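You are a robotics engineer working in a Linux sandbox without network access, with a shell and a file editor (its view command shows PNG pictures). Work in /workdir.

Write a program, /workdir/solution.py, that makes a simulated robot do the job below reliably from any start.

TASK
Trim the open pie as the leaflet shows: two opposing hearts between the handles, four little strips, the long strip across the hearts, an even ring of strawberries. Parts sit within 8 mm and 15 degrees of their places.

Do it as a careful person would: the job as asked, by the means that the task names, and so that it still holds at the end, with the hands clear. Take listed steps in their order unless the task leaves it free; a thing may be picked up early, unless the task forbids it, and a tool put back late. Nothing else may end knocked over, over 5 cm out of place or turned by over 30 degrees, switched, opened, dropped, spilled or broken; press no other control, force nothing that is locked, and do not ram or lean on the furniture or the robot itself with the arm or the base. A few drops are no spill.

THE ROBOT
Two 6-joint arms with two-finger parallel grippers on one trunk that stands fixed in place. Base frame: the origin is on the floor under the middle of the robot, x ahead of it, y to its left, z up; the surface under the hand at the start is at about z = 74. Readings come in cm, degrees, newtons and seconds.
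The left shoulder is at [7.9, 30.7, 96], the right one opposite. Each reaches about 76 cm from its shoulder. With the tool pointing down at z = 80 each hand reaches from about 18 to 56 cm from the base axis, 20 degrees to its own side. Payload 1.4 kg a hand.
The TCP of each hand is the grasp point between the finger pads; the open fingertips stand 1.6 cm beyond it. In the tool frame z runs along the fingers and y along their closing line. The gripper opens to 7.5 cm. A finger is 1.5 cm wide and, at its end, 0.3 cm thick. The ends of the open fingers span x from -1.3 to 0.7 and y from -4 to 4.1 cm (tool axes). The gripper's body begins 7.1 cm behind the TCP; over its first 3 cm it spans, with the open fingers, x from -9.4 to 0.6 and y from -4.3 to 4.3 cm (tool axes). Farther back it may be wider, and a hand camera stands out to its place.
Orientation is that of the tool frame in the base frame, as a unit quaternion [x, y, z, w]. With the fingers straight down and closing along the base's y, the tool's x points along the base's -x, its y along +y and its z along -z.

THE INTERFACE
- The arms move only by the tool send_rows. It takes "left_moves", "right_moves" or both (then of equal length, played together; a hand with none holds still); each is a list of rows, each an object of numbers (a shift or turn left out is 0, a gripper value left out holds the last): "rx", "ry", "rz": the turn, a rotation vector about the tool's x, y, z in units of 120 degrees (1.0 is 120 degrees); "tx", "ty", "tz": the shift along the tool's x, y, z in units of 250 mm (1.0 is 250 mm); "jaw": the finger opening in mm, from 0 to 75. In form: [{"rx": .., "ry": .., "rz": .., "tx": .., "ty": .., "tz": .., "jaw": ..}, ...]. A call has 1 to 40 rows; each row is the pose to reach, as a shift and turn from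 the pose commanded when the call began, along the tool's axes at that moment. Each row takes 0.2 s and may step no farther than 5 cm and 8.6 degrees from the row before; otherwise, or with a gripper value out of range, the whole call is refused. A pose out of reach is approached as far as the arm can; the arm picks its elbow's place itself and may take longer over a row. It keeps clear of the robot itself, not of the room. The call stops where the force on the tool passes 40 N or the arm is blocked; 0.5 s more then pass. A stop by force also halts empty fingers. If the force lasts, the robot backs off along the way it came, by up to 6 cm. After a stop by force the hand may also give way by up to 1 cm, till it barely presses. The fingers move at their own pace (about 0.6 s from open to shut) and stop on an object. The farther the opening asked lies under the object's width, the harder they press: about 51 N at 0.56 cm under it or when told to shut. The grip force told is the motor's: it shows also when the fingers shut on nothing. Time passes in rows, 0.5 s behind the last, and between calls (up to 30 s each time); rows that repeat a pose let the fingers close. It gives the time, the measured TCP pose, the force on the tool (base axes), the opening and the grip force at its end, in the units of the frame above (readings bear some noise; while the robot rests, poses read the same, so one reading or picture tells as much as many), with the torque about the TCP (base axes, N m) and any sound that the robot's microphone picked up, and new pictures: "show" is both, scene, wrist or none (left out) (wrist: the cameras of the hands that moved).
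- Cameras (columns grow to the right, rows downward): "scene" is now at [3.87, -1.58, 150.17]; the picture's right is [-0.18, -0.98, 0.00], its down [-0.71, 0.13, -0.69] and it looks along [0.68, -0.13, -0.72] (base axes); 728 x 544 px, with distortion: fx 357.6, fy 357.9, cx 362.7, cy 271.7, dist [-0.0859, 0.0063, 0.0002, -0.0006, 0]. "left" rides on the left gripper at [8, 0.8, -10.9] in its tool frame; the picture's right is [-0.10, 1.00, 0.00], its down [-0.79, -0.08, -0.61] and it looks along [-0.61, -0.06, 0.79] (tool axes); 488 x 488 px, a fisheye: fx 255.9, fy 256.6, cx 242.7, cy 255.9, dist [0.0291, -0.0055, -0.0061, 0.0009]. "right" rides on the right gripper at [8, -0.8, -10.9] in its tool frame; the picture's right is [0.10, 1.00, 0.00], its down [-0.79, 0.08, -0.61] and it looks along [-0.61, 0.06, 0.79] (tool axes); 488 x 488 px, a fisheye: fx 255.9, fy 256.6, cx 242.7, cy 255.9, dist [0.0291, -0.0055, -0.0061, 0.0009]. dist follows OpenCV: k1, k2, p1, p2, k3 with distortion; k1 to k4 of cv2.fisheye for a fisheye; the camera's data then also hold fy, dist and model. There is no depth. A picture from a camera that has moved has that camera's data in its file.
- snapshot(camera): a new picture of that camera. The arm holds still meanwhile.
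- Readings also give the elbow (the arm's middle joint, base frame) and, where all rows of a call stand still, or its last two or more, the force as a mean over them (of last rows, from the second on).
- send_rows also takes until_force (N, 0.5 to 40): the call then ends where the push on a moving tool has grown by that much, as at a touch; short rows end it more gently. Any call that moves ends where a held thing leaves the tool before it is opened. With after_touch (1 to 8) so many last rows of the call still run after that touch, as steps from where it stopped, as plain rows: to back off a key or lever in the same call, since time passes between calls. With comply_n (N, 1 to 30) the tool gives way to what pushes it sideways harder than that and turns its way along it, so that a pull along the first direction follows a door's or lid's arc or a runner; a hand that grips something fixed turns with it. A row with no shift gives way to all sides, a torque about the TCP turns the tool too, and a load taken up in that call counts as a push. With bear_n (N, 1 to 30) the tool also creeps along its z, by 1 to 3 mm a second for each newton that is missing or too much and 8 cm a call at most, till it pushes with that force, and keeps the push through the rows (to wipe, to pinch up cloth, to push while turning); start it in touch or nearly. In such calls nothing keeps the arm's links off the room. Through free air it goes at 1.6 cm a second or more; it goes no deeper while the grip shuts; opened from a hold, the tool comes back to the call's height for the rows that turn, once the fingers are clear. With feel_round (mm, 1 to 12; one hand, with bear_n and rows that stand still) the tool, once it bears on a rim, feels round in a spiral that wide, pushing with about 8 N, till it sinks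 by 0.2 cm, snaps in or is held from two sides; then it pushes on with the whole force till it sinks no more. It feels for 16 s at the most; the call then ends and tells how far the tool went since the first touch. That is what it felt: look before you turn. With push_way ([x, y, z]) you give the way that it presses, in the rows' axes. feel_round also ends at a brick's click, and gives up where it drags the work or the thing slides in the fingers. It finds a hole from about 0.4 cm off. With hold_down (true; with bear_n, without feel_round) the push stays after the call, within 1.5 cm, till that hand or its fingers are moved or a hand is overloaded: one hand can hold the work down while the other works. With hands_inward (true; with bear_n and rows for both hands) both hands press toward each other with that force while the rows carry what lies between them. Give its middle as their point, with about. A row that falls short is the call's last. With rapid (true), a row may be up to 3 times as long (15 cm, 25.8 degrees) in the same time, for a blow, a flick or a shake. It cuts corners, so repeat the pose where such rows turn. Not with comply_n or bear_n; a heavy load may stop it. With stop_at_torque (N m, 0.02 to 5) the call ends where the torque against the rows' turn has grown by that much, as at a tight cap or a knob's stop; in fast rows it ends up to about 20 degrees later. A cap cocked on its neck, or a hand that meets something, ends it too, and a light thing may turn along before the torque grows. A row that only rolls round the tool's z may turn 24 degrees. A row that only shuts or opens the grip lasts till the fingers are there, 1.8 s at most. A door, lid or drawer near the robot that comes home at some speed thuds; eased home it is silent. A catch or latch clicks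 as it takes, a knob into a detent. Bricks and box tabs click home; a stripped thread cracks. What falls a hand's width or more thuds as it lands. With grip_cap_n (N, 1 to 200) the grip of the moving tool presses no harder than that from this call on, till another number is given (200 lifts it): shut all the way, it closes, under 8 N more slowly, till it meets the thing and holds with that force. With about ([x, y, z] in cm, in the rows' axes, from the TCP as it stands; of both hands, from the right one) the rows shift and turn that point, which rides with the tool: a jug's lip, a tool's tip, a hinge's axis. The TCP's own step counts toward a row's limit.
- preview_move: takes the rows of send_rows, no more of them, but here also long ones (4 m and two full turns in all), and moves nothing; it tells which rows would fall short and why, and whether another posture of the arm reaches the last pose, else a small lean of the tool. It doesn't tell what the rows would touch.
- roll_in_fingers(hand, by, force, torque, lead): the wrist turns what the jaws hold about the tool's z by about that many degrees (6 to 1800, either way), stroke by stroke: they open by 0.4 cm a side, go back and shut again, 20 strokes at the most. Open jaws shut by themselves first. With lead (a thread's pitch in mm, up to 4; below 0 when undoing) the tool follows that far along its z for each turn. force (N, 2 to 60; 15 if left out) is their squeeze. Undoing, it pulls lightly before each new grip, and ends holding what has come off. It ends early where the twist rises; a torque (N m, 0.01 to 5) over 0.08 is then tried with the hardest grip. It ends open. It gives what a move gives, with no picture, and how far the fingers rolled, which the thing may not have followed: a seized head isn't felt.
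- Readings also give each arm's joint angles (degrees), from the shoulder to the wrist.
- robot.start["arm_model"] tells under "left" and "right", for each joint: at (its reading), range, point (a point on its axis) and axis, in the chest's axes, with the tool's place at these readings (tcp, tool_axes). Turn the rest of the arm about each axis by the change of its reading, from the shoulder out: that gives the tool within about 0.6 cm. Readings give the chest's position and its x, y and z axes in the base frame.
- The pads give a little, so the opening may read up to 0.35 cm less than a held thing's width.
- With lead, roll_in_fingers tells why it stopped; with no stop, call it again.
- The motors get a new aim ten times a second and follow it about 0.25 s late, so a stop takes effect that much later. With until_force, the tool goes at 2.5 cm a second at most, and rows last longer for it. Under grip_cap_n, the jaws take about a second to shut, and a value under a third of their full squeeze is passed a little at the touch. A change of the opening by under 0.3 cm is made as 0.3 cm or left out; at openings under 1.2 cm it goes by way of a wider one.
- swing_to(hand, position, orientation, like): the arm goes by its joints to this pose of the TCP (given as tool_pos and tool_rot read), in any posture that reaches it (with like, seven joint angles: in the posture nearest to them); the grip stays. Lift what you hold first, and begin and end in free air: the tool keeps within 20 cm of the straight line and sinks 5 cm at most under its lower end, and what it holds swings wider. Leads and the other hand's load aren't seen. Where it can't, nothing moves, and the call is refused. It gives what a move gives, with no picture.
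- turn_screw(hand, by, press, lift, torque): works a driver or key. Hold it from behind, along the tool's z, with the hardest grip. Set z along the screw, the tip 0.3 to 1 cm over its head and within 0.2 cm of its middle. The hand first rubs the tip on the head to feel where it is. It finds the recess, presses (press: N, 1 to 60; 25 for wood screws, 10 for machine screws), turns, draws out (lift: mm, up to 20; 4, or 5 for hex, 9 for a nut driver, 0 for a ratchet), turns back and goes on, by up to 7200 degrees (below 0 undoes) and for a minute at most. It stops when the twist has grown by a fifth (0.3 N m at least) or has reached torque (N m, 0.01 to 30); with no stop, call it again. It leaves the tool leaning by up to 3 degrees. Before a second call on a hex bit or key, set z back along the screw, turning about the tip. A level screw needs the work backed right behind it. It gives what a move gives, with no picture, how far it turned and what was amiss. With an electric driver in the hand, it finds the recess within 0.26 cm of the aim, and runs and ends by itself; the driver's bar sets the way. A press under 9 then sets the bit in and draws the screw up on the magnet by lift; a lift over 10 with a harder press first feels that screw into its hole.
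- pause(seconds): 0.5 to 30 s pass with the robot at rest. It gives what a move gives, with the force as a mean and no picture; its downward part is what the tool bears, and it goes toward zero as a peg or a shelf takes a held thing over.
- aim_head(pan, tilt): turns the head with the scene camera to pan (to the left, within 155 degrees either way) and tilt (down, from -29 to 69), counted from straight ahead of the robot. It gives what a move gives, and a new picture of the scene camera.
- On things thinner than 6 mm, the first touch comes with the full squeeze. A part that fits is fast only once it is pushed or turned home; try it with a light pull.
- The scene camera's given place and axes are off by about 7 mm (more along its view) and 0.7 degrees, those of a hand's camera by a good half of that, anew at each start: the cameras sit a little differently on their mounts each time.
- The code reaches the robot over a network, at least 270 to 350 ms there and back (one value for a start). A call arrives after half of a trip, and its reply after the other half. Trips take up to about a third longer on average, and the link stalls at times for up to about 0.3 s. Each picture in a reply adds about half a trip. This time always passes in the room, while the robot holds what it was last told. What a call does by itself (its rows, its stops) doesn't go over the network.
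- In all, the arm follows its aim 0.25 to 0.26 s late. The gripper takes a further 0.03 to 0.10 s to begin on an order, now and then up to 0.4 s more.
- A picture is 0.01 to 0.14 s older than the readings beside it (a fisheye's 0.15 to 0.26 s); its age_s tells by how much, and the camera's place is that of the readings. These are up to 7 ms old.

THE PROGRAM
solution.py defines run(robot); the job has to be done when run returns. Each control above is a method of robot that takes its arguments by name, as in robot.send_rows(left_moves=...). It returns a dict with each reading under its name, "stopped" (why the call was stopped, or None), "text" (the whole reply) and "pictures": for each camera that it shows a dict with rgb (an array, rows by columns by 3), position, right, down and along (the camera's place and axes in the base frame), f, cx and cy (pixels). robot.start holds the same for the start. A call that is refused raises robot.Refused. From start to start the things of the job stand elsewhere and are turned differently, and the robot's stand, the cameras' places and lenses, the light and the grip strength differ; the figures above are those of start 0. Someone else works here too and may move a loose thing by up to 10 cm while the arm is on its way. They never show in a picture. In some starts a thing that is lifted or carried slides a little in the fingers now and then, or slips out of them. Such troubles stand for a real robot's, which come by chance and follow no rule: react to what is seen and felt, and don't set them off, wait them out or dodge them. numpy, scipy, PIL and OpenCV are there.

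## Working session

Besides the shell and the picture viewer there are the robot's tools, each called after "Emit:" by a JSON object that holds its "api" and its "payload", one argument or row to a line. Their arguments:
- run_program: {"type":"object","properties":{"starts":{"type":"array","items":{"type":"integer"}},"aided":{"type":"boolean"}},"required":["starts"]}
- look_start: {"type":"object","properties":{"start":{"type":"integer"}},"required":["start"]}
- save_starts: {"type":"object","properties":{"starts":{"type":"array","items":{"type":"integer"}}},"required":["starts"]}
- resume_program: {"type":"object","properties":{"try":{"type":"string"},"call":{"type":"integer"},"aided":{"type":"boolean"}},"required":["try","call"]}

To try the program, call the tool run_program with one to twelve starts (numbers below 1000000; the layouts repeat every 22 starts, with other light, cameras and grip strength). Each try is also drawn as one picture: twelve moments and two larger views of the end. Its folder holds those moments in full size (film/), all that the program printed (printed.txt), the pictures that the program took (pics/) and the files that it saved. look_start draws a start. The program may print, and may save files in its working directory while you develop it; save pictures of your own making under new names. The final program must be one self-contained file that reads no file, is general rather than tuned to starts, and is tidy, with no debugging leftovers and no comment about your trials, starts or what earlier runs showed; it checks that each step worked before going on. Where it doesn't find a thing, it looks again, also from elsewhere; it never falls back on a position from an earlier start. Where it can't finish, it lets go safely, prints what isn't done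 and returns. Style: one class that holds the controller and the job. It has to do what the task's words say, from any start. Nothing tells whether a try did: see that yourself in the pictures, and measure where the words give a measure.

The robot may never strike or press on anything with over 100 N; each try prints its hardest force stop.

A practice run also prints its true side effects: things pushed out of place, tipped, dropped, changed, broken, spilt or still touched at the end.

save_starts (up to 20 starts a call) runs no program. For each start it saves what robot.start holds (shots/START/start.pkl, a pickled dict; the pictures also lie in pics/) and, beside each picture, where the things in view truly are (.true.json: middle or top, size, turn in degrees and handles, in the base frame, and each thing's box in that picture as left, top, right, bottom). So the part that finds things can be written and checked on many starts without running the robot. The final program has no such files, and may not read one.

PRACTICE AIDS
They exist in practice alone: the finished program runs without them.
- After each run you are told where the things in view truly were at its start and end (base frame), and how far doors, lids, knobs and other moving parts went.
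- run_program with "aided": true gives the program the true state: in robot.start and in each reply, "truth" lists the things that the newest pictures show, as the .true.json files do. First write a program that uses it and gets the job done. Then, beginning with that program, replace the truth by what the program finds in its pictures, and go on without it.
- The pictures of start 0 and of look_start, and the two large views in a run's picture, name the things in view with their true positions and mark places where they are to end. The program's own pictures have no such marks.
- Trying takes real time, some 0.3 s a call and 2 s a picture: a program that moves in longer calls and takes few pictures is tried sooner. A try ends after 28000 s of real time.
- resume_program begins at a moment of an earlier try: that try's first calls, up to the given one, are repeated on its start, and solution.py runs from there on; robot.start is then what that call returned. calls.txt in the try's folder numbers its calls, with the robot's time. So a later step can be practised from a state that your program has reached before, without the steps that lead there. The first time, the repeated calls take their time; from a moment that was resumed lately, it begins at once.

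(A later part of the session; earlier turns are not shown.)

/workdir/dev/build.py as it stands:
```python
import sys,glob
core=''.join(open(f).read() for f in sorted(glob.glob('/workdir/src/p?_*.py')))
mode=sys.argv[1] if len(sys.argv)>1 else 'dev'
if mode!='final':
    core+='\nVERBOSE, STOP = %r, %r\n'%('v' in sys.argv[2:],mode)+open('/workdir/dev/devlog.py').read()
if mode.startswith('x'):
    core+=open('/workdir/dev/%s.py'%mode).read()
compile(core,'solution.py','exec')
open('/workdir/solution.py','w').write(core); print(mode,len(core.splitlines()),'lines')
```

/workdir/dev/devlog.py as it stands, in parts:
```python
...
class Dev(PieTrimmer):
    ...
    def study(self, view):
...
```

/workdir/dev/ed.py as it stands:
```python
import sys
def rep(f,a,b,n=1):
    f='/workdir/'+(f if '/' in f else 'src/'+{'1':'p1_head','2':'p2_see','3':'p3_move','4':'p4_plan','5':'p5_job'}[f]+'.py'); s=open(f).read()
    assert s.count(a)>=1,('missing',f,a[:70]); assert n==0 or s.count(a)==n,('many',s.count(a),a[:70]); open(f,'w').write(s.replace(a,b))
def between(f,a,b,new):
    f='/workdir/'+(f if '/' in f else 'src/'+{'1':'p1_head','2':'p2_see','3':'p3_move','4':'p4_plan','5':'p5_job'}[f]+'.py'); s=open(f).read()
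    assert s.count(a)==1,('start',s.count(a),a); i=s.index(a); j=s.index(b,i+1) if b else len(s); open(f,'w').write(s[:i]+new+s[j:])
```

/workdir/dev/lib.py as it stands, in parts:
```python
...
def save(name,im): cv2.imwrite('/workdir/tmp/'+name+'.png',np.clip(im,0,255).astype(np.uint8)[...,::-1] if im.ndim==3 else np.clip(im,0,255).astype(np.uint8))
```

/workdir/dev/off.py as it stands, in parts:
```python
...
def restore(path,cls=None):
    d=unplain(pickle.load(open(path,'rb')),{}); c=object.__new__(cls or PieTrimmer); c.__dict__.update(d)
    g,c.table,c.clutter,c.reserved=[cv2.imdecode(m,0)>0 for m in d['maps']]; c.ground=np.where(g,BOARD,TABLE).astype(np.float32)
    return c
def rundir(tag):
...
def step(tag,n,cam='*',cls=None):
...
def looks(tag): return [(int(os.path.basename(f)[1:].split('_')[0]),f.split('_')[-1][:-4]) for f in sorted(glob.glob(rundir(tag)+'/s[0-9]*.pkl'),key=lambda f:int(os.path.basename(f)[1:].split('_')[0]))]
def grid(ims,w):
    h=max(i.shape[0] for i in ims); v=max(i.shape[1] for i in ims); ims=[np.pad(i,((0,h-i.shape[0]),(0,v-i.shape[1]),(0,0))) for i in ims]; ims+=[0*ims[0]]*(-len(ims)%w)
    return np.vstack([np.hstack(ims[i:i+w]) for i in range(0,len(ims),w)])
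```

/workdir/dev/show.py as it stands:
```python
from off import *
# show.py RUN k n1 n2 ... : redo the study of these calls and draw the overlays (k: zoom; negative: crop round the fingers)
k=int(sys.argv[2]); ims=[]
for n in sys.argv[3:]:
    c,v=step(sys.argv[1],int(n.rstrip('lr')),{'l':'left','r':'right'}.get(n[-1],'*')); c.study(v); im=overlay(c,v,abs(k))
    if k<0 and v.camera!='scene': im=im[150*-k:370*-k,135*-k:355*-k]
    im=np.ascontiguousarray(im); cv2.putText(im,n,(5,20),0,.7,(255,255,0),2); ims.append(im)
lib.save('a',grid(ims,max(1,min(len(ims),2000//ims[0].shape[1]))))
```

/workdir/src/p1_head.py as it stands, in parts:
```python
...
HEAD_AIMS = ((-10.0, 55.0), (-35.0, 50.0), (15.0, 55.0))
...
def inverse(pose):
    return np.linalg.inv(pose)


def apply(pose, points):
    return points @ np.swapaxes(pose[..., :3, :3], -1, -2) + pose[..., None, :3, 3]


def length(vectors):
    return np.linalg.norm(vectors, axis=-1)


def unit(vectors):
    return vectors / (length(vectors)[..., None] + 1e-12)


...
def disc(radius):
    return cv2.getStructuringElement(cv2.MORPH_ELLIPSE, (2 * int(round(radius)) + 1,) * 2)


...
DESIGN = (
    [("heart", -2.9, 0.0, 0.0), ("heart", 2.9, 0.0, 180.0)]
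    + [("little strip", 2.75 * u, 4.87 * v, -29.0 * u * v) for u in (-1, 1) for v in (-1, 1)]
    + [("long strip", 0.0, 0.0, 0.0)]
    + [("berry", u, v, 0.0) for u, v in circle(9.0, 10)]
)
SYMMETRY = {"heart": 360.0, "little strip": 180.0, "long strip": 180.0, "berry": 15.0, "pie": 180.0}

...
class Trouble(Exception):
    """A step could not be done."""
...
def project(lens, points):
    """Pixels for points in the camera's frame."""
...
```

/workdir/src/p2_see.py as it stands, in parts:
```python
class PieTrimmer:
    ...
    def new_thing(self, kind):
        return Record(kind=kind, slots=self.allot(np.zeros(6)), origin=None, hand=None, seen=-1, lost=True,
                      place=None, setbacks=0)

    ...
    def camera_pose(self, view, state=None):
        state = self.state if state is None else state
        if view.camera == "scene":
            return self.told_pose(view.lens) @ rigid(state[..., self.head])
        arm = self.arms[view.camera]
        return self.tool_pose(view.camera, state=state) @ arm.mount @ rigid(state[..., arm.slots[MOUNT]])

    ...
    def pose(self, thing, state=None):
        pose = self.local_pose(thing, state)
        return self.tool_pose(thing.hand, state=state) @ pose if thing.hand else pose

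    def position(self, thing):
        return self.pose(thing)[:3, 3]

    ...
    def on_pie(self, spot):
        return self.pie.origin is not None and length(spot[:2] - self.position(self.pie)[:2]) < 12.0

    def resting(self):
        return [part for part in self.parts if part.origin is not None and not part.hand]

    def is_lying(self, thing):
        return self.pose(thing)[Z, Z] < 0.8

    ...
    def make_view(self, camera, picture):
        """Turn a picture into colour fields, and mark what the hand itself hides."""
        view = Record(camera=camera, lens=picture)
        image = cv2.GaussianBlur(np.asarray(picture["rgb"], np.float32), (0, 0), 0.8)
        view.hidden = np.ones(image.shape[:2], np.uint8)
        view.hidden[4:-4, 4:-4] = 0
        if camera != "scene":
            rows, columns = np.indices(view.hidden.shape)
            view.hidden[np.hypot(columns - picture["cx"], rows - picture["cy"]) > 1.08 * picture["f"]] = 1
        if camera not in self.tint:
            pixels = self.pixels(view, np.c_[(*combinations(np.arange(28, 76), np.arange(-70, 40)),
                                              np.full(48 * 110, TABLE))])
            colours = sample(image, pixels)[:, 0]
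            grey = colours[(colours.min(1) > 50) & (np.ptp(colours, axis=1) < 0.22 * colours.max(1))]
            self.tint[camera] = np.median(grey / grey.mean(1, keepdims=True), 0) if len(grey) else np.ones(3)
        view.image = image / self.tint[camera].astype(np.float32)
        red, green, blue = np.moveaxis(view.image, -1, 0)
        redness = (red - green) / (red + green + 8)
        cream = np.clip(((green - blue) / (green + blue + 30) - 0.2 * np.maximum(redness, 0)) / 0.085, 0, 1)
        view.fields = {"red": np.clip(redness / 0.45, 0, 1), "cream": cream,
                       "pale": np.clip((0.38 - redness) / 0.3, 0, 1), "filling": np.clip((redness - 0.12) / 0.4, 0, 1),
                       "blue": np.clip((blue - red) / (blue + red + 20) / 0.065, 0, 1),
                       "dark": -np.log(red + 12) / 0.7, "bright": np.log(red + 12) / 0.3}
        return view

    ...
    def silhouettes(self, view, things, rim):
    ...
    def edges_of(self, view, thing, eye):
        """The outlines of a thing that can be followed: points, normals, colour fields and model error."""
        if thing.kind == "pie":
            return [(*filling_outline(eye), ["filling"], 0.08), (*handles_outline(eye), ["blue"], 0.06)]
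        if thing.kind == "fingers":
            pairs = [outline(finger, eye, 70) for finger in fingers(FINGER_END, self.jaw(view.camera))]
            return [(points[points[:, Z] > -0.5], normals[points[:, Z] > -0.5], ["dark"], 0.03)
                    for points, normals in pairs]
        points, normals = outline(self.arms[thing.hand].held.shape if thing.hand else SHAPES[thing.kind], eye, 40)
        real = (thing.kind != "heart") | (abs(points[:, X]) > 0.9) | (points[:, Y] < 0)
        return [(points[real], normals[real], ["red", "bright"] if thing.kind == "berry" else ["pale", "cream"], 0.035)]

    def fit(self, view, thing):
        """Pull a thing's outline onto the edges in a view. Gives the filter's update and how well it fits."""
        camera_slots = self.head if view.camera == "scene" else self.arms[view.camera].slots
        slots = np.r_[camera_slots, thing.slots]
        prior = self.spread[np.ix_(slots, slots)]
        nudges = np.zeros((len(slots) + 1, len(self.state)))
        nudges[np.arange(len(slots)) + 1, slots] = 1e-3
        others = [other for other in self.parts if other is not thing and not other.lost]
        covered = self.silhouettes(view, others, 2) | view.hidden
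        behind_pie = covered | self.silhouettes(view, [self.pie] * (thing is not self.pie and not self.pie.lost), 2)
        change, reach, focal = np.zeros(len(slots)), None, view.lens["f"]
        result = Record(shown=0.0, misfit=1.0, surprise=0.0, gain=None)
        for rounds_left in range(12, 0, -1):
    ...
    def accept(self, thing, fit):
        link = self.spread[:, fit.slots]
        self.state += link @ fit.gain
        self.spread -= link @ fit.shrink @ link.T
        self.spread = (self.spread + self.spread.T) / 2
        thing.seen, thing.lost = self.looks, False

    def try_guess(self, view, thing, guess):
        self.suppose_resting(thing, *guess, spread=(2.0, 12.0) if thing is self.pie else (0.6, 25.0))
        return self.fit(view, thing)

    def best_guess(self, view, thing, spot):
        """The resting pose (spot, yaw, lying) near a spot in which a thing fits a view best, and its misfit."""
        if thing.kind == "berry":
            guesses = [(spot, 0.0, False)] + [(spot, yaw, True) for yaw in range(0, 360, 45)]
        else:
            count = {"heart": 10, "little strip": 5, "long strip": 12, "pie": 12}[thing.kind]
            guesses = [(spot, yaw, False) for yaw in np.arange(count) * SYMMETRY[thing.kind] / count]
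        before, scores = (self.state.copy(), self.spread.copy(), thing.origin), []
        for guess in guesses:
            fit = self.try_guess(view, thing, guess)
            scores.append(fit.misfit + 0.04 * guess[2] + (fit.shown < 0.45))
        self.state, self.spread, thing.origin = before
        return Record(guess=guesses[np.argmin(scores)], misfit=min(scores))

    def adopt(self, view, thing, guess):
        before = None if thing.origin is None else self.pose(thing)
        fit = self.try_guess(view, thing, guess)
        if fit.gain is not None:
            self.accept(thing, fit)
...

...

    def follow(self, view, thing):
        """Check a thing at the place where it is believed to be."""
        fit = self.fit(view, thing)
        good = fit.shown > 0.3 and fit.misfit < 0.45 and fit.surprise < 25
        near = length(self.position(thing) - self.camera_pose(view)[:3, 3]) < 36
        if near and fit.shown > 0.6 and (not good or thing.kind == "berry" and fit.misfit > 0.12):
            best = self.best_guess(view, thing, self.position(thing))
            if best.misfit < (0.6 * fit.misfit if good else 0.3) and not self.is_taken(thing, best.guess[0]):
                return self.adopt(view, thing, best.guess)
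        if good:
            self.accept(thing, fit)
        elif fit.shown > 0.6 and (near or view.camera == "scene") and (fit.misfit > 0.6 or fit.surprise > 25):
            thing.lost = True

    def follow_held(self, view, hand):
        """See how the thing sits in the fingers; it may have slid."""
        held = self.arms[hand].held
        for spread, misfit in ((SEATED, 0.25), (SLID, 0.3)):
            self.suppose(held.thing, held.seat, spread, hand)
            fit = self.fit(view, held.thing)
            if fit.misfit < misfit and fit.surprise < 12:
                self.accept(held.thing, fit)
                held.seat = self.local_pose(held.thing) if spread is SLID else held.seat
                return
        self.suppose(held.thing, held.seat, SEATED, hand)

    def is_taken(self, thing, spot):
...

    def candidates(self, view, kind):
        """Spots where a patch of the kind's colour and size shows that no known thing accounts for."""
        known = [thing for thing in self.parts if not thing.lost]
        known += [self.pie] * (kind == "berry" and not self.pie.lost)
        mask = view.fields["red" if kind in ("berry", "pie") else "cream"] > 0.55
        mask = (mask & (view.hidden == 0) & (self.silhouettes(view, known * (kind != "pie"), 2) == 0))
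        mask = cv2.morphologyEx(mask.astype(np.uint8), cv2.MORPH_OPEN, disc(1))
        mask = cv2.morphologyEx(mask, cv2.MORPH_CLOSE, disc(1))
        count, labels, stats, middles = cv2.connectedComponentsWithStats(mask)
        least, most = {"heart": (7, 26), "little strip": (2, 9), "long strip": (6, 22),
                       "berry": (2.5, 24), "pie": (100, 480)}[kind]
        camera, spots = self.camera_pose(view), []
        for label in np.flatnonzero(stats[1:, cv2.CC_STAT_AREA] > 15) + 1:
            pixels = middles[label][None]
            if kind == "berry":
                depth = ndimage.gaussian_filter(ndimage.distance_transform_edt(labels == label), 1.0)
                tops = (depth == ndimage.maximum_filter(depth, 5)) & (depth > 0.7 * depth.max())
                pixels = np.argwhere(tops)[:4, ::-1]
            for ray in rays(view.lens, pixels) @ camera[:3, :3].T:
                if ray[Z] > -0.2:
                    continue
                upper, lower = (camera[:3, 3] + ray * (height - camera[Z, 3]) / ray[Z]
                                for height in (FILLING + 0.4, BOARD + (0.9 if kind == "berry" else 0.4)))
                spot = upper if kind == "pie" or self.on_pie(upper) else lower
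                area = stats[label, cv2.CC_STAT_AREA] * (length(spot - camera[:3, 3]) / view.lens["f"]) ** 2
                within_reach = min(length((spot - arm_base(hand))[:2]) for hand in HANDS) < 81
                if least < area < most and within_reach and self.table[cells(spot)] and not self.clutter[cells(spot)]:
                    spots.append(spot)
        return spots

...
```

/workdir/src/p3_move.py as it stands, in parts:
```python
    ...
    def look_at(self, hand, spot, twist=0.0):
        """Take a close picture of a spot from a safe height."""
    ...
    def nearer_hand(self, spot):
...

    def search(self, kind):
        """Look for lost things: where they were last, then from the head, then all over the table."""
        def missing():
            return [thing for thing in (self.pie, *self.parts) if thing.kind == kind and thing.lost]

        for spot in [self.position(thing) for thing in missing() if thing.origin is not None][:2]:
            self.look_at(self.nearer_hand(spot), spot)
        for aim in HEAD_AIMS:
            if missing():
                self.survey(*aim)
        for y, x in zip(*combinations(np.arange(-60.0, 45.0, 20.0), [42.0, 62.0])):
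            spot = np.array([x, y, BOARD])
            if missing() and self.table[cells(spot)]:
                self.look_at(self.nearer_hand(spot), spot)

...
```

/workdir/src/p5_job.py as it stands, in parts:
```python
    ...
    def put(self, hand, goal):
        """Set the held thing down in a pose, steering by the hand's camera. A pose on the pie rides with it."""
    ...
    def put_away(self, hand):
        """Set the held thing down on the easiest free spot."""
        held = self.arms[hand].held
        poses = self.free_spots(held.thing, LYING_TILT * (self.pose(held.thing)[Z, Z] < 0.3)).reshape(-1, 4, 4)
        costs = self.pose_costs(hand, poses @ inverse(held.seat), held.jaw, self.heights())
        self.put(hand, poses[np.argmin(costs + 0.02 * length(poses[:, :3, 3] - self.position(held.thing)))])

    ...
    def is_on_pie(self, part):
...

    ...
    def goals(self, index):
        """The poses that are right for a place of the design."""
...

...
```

View /workdir/tmp/a.png

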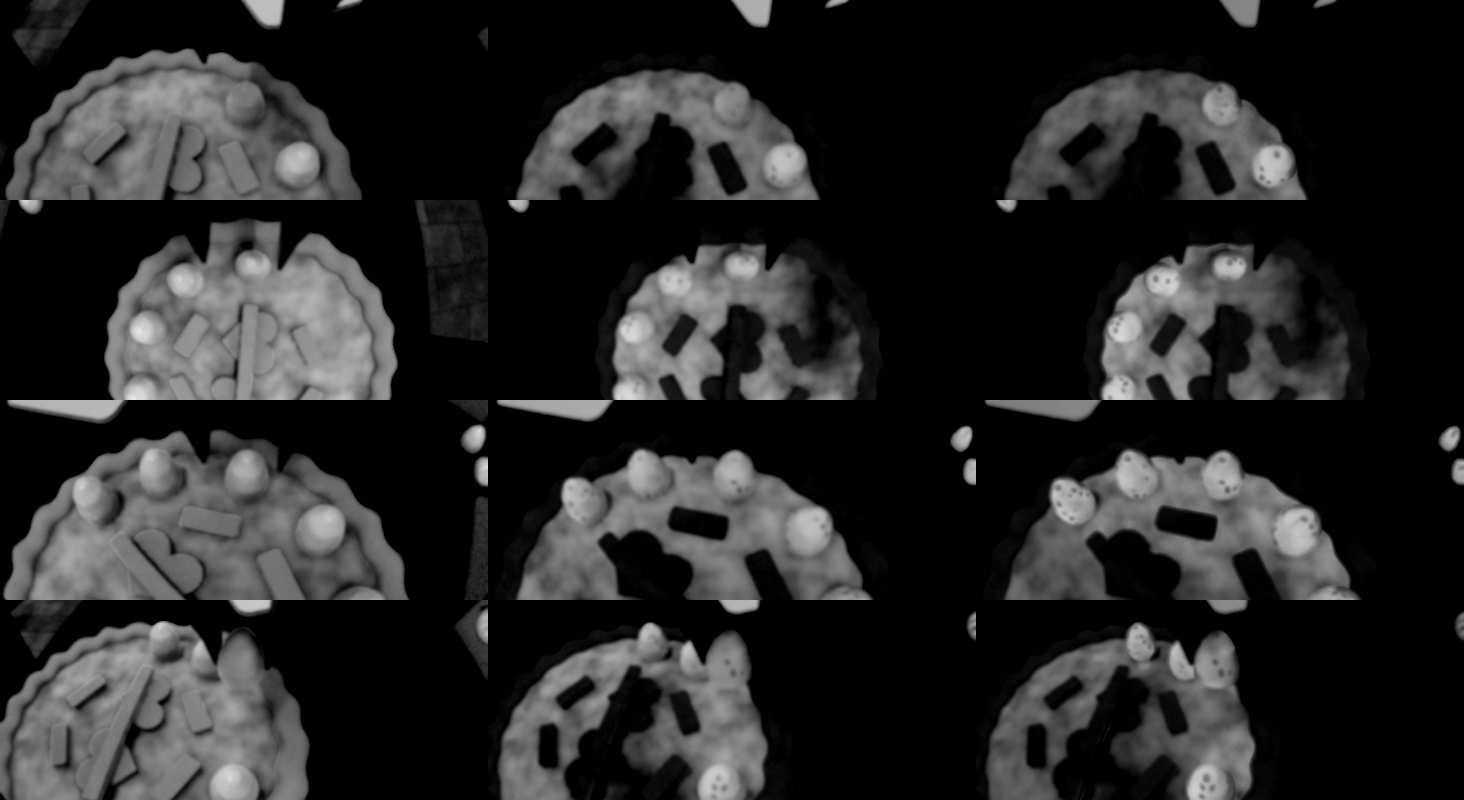

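```bash
cd /workdir/dev; python - <<'E'
from ed import *
rep('2','''        view.fields = {"red":''','''        ripe = 1.15 * np.log(np.maximum(red - green, 17) + 10) + 2.35 * np.maximum((red - blue) / (red + blue + 8), 0.45)
        view.fields = {"ripe": cv2.morphologyEx(ripe - 4.85, cv2.MORPH_CLOSE, disc(2)), "red":''')
rep('2','''        return [(points[real], normals[real], ["red", "bright"] if thing.kind == "berry" else ["pale", "cream"], 0.035)]''',
'''        fields = ["pale", "cream"] if thing.kind != "berry" else ["ripe"] if self.is_on_pie(thing) else ["red", "ripe"]
        return [(points[real], normals[real], fields, 0.035)]''')
E
cat > d2.py <<'E'
from off import *
tag=sys.argv[1]
class D(PieTrimmer):
    def follow(s,view,t):
        if t.kind=='berry' and s.is_on_pie(t):
            f=s.fit(view,t)
            if f.shown>.3:
                before=(s.state.copy(), s.spread.copy(), t.origin); p=s.position(t); lying=s.is_lying(t)
                u=s.try_guess(view,t,(p,0.,False)).misfit
                l=min(s.try_guess(view,t,(p,y,True)).misfit for y in range(0,360,45))
                s.state,s.spread,t.origin=before
                d=s.camera_pose(view)[:3,3]-p
                print('  ',s.parts.index(t),'L'*int(lying),'shown %.2f misfit %.2f sur %.1f | up %.2f lying %.2f dist %.0f elev %.0f'%(f.shown,f.misfit,f.surprise,u,l,length(d),np.degrees(np.arcsin(unit(d)[2]))), '<<<'*int(l+.04<.6*f.misfit))
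        super().follow(view,t)
for n,cam in looks(tag):
    if int(sys.argv[2])<=n<=int(sys.argv[3]):
        c,v=step(tag,n,cam,D); print(n); c.study(v)
E
python d2.py 017_start1 274 351 | paste -sd' ' | sed 's/ \([0-9][0-9][0-9]\) /\n\1 /g' | sed 's/shown //g; s/misfit //g; s/sur //g; s/up //g; s/lying //g; s/dist //g; s/elev //g; s/    / ;/g' | cut -c1-260
```

```text
274 ;14  1.00 0.27 0.3 | 0.28 0.29 18 53 
275 ;14  0.68 0.08 0.4 | 0.11 0.42 38 17 
276 ;14  0.40 0.02 0.5 | 0.02 0.04 37 13 
282 ;14  0.53 0.10 1.8 | 0.05 0.25 38 17 
283 ;14  1.00 0.30 0.5 | 0.28 0.33 18 65 
284 ;14  1.00 0.31 0.5 | 0.24 0.24 14 57 
289 ;14  1.00 0.32 0.1 | 0.29 0.30 18 65 ; 10  1.00 0.45 0.3 | 0.44 0.43 19 60 
290 291
295 296 ;10  1.00 0.17 0.8 | 0.17 0.26 16 82 ; 14  1.00 0.46 3.3 | 0.34 0.59 17 68 
297 ;10  0.85 0.27 1.2 | 0.26 0.29 12 78 ; 14  1.00 0.51 1.7 | 0.27 0.42 13 61 
303 ;10  1.00 0.18 1.1 | 0.16 0.22 16 80 ; 14  1.00 0.35 1.5 | 0.35 0.52 17 68 ; 13  1.00 0.39 0.1 | 0.38 0.39 19 57 
304 305
311 312 ;10  1.00 0.42 0.7 | 0.39 0.36 18 70 ; 14  1.00 0.36 0.4 | 0.38 0.39 19 67 ; 13  0.80 0.29 0.3 | 0.29 0.27 19 63 
313 ;10  1.00 0.58 0.1 | 0.51 0.51 15 65 ; 14  1.00 0.31 1.1 | 0.27 0.31 15 62 ; 13  0.42 0.37 1.0 | 0.34 0.26 16 57 
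318 ;10  1.00 0.36 0.1 | 0.44 0.33 19 72 ; 7  1.00 0.35 0.3 | 0.32 0.46 19 69 ; 14  1.00 0.36 1.4 | 0.30 0.38 19 69 ; 13  0.72 0.33 0.7 | 0.33 0.26 20 64 
319 ;7  0.33 1.00 0.0 | 0.61 0.61 16 55 
320 326
329 ;13  1.00 0.39 1.4 | 0.31 0.39 18 77 ; 14  1.00 0.50 0.7 | 0.42 0.52 19 76 ; 10  0.47 0.57 1.0 | 0.59 0.26 19 67 <<<
330 ;13  1.00 0.38 0.5 | 0.39 0.35 14 72 ; 14  1.00 0.36 0.4 | 0.32 0.43 15 71 
336 ;13  1.00 0.37 1.2 | 0.30 0.40 19 76 ; 14  1.00 0.44 0.3 | 0.46 0.50 19 76 ; 10  0.60 0.48 0.2 | 0.37 0.42 20 69 ; 11  1.00 0.28 0.1 | 0.28 0.36 20 69 ; 7  0.33 0.06 1.0 | 0.05 0.04 21 61 
338 ;7  1.00 0.39 1.5 | 0.34 0.51 16 56 ; 10  0.62 0.50 0.7 | 0.46 0.52 19 43 
339 ;7  1.00 0.69 0.5 | 0.47 0.54 14 52 ; 10  0.33 0.47 0.1 | 0.51 0.22 18 38 <<<
340 ;7  1.00 0.69 0.6 | 0.42 0.57 15 53 ; 10  0.45 0.49 0.4 | 0.47 0.31 18 40 
345 ;7  1.00 0.63 2.5 | 0.35 0.52 17 59 ; 10  1.00 0.58 0.8 | 0.54 0.57 20 46 
346 ;7  1.00 0.46 2.3 | 0.44 0.49 20 70 ; 10  1.00 0.27 0.9 | 0.26 0.40 22 62 ; 14  1.00 0.25 0.7 | 0.19 0.20 23 54 ; 13  1.00 0.32 1.4 | 0.33 0.34 24 51 ; 11  0.85 0.24 0.3 | 0.22 0.31 25 51 
347 ;7  1.00 0.51 2.5 | 0.41 0.57 17 66 ; 10  1.00 0.26 0.5 | 0.23 0.25 18 57 ; 14  1.00 0.18 0.4 | 0.16 0.33 20 49 ; 13  0.82 0.46 1.7 | 0.39 0.47 21 46 
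351 ;8  1.00 0.48 0.4 | 0.64 0.50 20 82 ; 7  1.00 0.61 3.7 | 0.48 0.30 21 72 <<< ;10  1.00 0.26 2.0 | 0.24 0.37 22 63 ; 14 L 1.00 0.61 5.1 | 0.23 0.21 25 55 <<< ;13  1.00 0.36 1.3 | 0.34 0.38 25 53 ; 11  1.00 0.20 0.3 | 0.19 0.27 25 52 
```

```bash
cd /workdir/dev; cat > d3.py <<'E'
from off import *
ims=[]
for n,i in ((289,10),(313,10),(339,7),(351,7),(351,8),(303,13),(336,14),(354,10)):
    c,v=step('017_start1',n); c.study(v); t=c.parts[i]
    rel=inverse(c.camera_pose(v))@c.pose(t); P,N,*_=c.edges_of(v,t,inverse(rel)[:3,3])[0]
    px=project(v.lens,apply(rel,P)); m=px.mean(0).astype(int); k=4; R=30
    row=[]
    for im in (v.image*1.3,np.dstack([v.fields['ripe']*85]*3)):
        im=cv2.resize(im[m[1]-R:m[1]+R,m[0]-R:m[0]+R],None,fx=k,fy=k,interpolation=cv2.INTER_CUBIC)
        for u,w in (px-m+R+.5)*k: im[int(w):int(w)+2,int(u):int(u)+2]=(0,255,0)
        row.append(im[::-1,::-1])
    ims.append(np.hstack(row))
lib.save('a',grid(ims,3))
E
python d3.py
```

```text
(no output)
```

View /workdir/tmp/a.png

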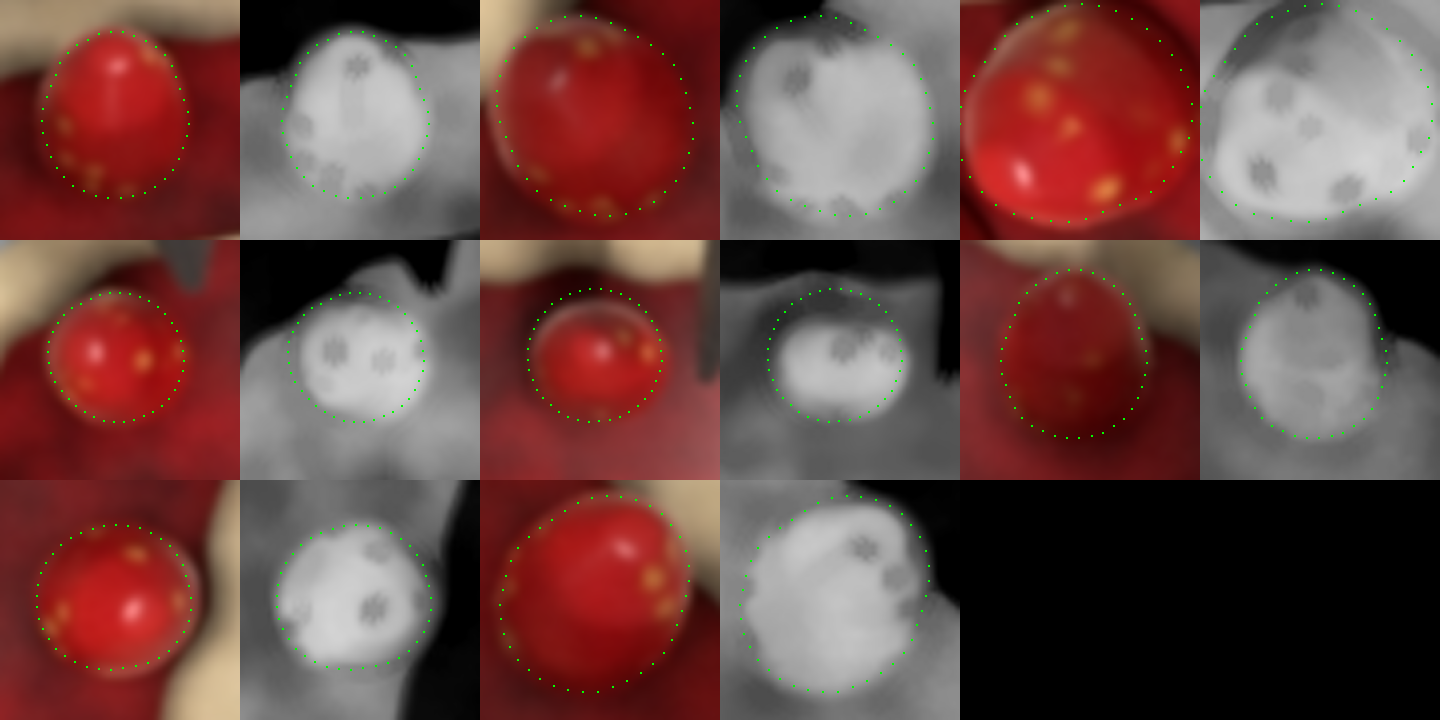

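```bash
cd /workdir/dev; python - <<'E'
from ed import *
rep('2','''        fields = ["pale", "cream"] if thing.kind != "berry" else ["ripe"] if self.is_on_pie(thing) else ["red", "ripe"]
        return [(points[real], normals[real], fields, 0.035)]''',
'''        if thing.kind == "berry":
            return [(points, normals, *((["ripe"], 0.12) if self.is_on_pie(thing) else (["red", "ripe"], 0.035)))]
        return [(points[real], normals[real], ["pale", "cream"], 0.035)]''')
rep('2','''        slots = np.r_[camera_slots, thing.slots]
''','''        slots = thing.slots if thing.hand and thing.kind != "fingers" else np.r_[camera_slots, thing.slots]
''')
rep('2','place=None, setbacks=0)','place=None, setbacks=0, doubts=0)')
rep('2','thing.seen, thing.lost = self.looks, False','thing.seen, thing.lost, thing.doubts = self.looks, False, 0')
rep('2','''            guesses = [(spot, 0.0, False)] + [(spot, yaw, True) for yaw in range(0, 360, 45)]
''','''            in_ring = self.on_pie(spot) and any(length(self.goals(index)[0, :2, 3] - spot[:2]) < 0.9 for index in RING)
            guesses = [(spot, 0.0, False)] + [(spot, yaw, True) for yaw in range(0, 360, 45) if not in_ring]
''')
rep('1','''SYMMETRY = {''','''RING = [index for index, (kind, *_) in enumerate(DESIGN) if kind == "berry"]
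SYMMETRY = {''')
between('2','    def follow(self, view, thing):','    def follow_held','''    def follow(self, view, thing):
        """Check a thing at the place where it is believed to be. A part on the pie is given one more chance."""
        fit = self.fit(view, thing)
        good = fit.shown > 0.3 and fit.misfit < 0.45 and fit.surprise < 25
        near = length(self.position(thing) - self.camera_pose(view)[:3, 3]) < 36
        gone = fit.shown > 0.6 and (near or view.camera == "scene") and (fit.misfit > 0.6 or fit.surprise > 25)
        settled = thing is not self.pie and self.is_on_pie(thing) and not thing.lost
        thing.doubts += gone
        vague = not good or thing.kind == "berry" and fit.misfit > 0.12
        if near and fit.shown > 0.6 and (thing.doubts > 1 if settled else vague):
            best = self.best_guess(view, thing, self.position(thing))
            if best.misfit < (0.6 * fit.misfit if good else 0.3) and not self.is_taken(thing, best.guess[0]):
                return self.adopt(view, thing, best.guess)
        if good:
            self.accept(thing, fit)
        elif gone and thing.doubts > settled:
            thing.lost = True

''')
between('2','        known = [thing for thing in self.parts if not thing.lost]','        mask = cv2.morphologyEx(mask.astype','''        known = [thing for thing in self.parts if not thing.lost and kind != "pie"]
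        mask = view.fields["red" if kind in ("berry", "pie") else "cream"] > 0.55
        if kind == "berry" and not self.pie.lost:
            filling = mask & (self.silhouettes(view, [self.pie], 2) > 0)
            fallen = any(part.lost and part.origin is not None and part.kind == kind for part in self.parts)
            level = np.median(view.fields["ripe"][filling]) + 0.6 if fallen and filling.any() else np.inf
            mask &= ~filling | (view.fields["ripe"] > level)
        mask &= (view.hidden == 0) & (self.silhouettes(view, known, 2) == 0)
''')
between('3','        for spot in [self.position(thing) for thing in missing() if','        for aim in HEAD_AIMS:','''        loose = [thing for thing in (self.pie, *self.resting()) if thing.kind == kind and thing.place is None]
        for thing in [thing for thing in loose if thing.origin is not None][:3]:
            for twist in (0.0, 40.0):
                self.look_at(self.nearer_hand(self.position(thing)), self.position(thing), twist)
''')
rep('3','"""Look for lost things: where they were last, then from the head, then all over the table."""','"""Look again at the loose things of a kind. Seek lost ones from the head, then all over the table."""')
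rep('5','''        self.put(hand, poses[np.argmin(costs + 0.02''','''        if not np.isfinite(costs).any():
            raise Trouble(f"there is no free spot for a {held.thing.kind}")
        self.put(hand, poses[np.argmin(costs + 0.02''')
E
sed -i "s/^    return c$/    for t in (c.pie,*c.parts): t.__dict__.setdefault('doubts',0)\n    return c/" off.py
python d2.py 017_start1 274 388 | paste -sd' ' | sed 's/ \([0-9][0-9][0-9]\) /\n\1 /g' | sed 's/shown //g; s/misfit //g; s/sur //g; s/up //g; s/lying //g; s/dist //g; s/elev //g; s/    / ;/g' | sed 's/| [0-9. <]*//g' | cut -c1-260; python show.py 017_start1 2 388 354
```

```text
274 ;14  1.00 0.11 0.0 
275 ;14  0.65 0.02 0.0 
276 ;14  0.40 0.01 0.1 
282 ;14  0.53 0.06 0.3 
283 ;14  1.00 0.09 0.1 
284 ;14  1.00 0.06 0.1 
289 ;14  1.00 0.06 0.0 ; 10  1.00 0.24 0.3 
290 291
295 296 ;10  1.00 0.02 0.3 ; 14  1.00 0.19 0.4 
297 ;10  0.85 0.14 0.1 ; 14  1.00 0.18 0.3 
303 ;10  1.00 0.05 0.1 ; 14  1.00 0.11 0.2 ; 13  1.00 0.20 0.0 
304 305
311 312 ;10  1.00 0.11 0.0 ; 14  1.00 0.10 0.0 ; 13  0.80 0.10 0.2 
313 ;10  1.00 0.25 0.0 ; 14  1.00 0.06 0.1 ; 13  0.42 0.16 0.1 
318 ;10  1.00 0.13 0.0 ; 7  1.00 0.14 0.2 ; 14  1.00 0.06 0.1 ; 13  0.72 0.12 0.0 
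319 ;7  0.33 1.00 0.0 
320 326
329 ;13  1.00 0.10 0.3 ; 14  1.00 0.08 0.1 ; 10  0.47 0.31 0.1 
330 ;13  1.00 0.19 0.2 ; 14  1.00 0.18 0.1 
336 ;13  1.00 0.07 0.2 ; 14  1.00 0.09 0.0 ; 10  0.60 0.22 0.0 ; 11  1.00 0.08 0.0 ; 7  0.33 0.01 0.2 
338 ;7  1.00 0.25 0.3 ; 10  0.62 0.39 0.1 
339 ;7  1.00 0.57 0.1 ; 10  0.33 0.20 0.0 
340 ;7  1.00 0.51 0.1 ; 10  0.45 0.22 0.0 
345 ;7  1.00 0.48 0.3 ; 10  1.00 0.33 0.1 
346 ;7  1.00 0.27 0.4 ; 10  1.00 0.04 0.1 ; 14  1.00 0.04 0.0 ; 13  1.00 0.10 0.1 ; 11  0.82 0.14 0.2 
347 ;7  1.00 0.23 0.4 ; 10  1.00 0.06 0.0 ; 14  1.00 0.03 0.0 ; 13  0.80 0.15 0.1 
351 ;8  1.00 0.33 0.4 ; 7  1.00 0.32 0.5 ;10  1.00 0.06 0.1 ; 14 L 1.00 0.39 0.3 ;13  1.00 0.17 0.0 ; 11  1.00 0.09 0.2 
353 ;7  1.00 0.17 0.1 ; 10  1.00 0.08 0.3 ; 13  1.00 0.14 0.1 ; 14 L 1.00 0.50 0.0 ;11  1.00 0.02 0.2 
354 ;7  1.00 0.33 0.1 ; 10  1.00 0.13 0.3 ; 14 L 1.00 0.57 0.0 ;13  1.00 0.22 0.1 ; 11  1.00 0.09 0.3 
360 ;7  1.00 0.10 0.2 ; 10  1.00 0.06 0.2 ; 13  1.00 0.09 0.0 ; 11  1.00 0.04 0.0 
361 ;11  1.00 0.25 0.1 ; 13  0.55 0.29 0.1 
362 ;11  0.95 0.29 0.0 
368 ;11  1.00 0.23 0.1 ; 13  0.62 0.07 0.2 
369 ;11  1.00 0.25 0.0 
370 ;11  0.78 0.40 0.0 
371 ;11  0.68 0.42 0.5 
378 ;11  1.00 0.24 0.0 
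379 ;7  1.00 0.15 2.0 ; 10  1.00 0.33 0.1 ; 8  0.53 0.09 0.0 ; 13  0.47 0.05 0.6 ; 11  1.00 0.10 0.4 
380 ;7  1.00 0.14 0.6 ; 10  1.00 0.32 0.1 ; 11  0.70 0.28 0.6 
384 ;7  1.00 0.03 0.6 ; 10  1.00 0.30 0.0 ; 8  0.55 0.06 0.3 ; 14  1.00 0.09 0.4 ; 13  0.78 0.09 0.4 ; 11  1.00 0.14 0.3 
388 ;11  0.68 0.20 0.9 ; 13 L 0.68 0.61 0.3 ; 14  0.68 0.49 0.6 ; 10  0.68 0.22 0.5 ; 7  0.72 0.08 0.7 ; 8  0.75 0.13 2.5 
```

View /workdir/tmp/a.png

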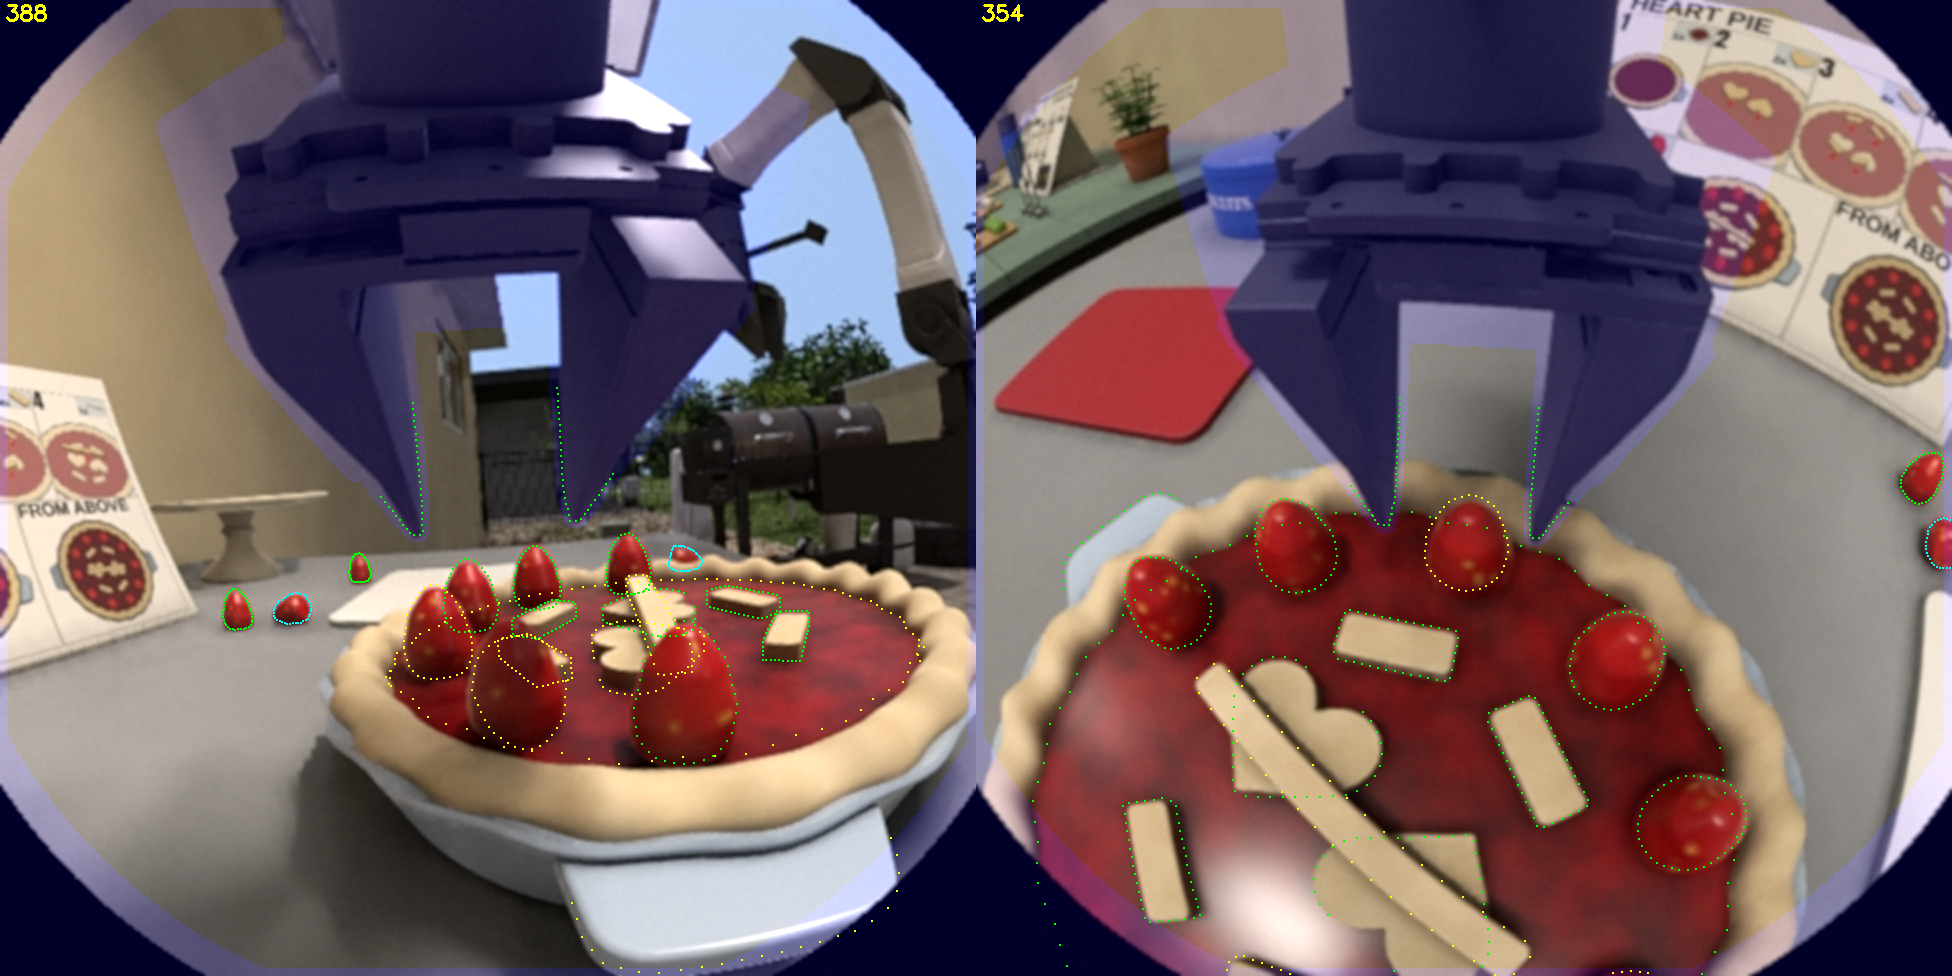

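```bash
cd /workdir; python dev/build.py dev
```

```text
dev 1575 lines
```

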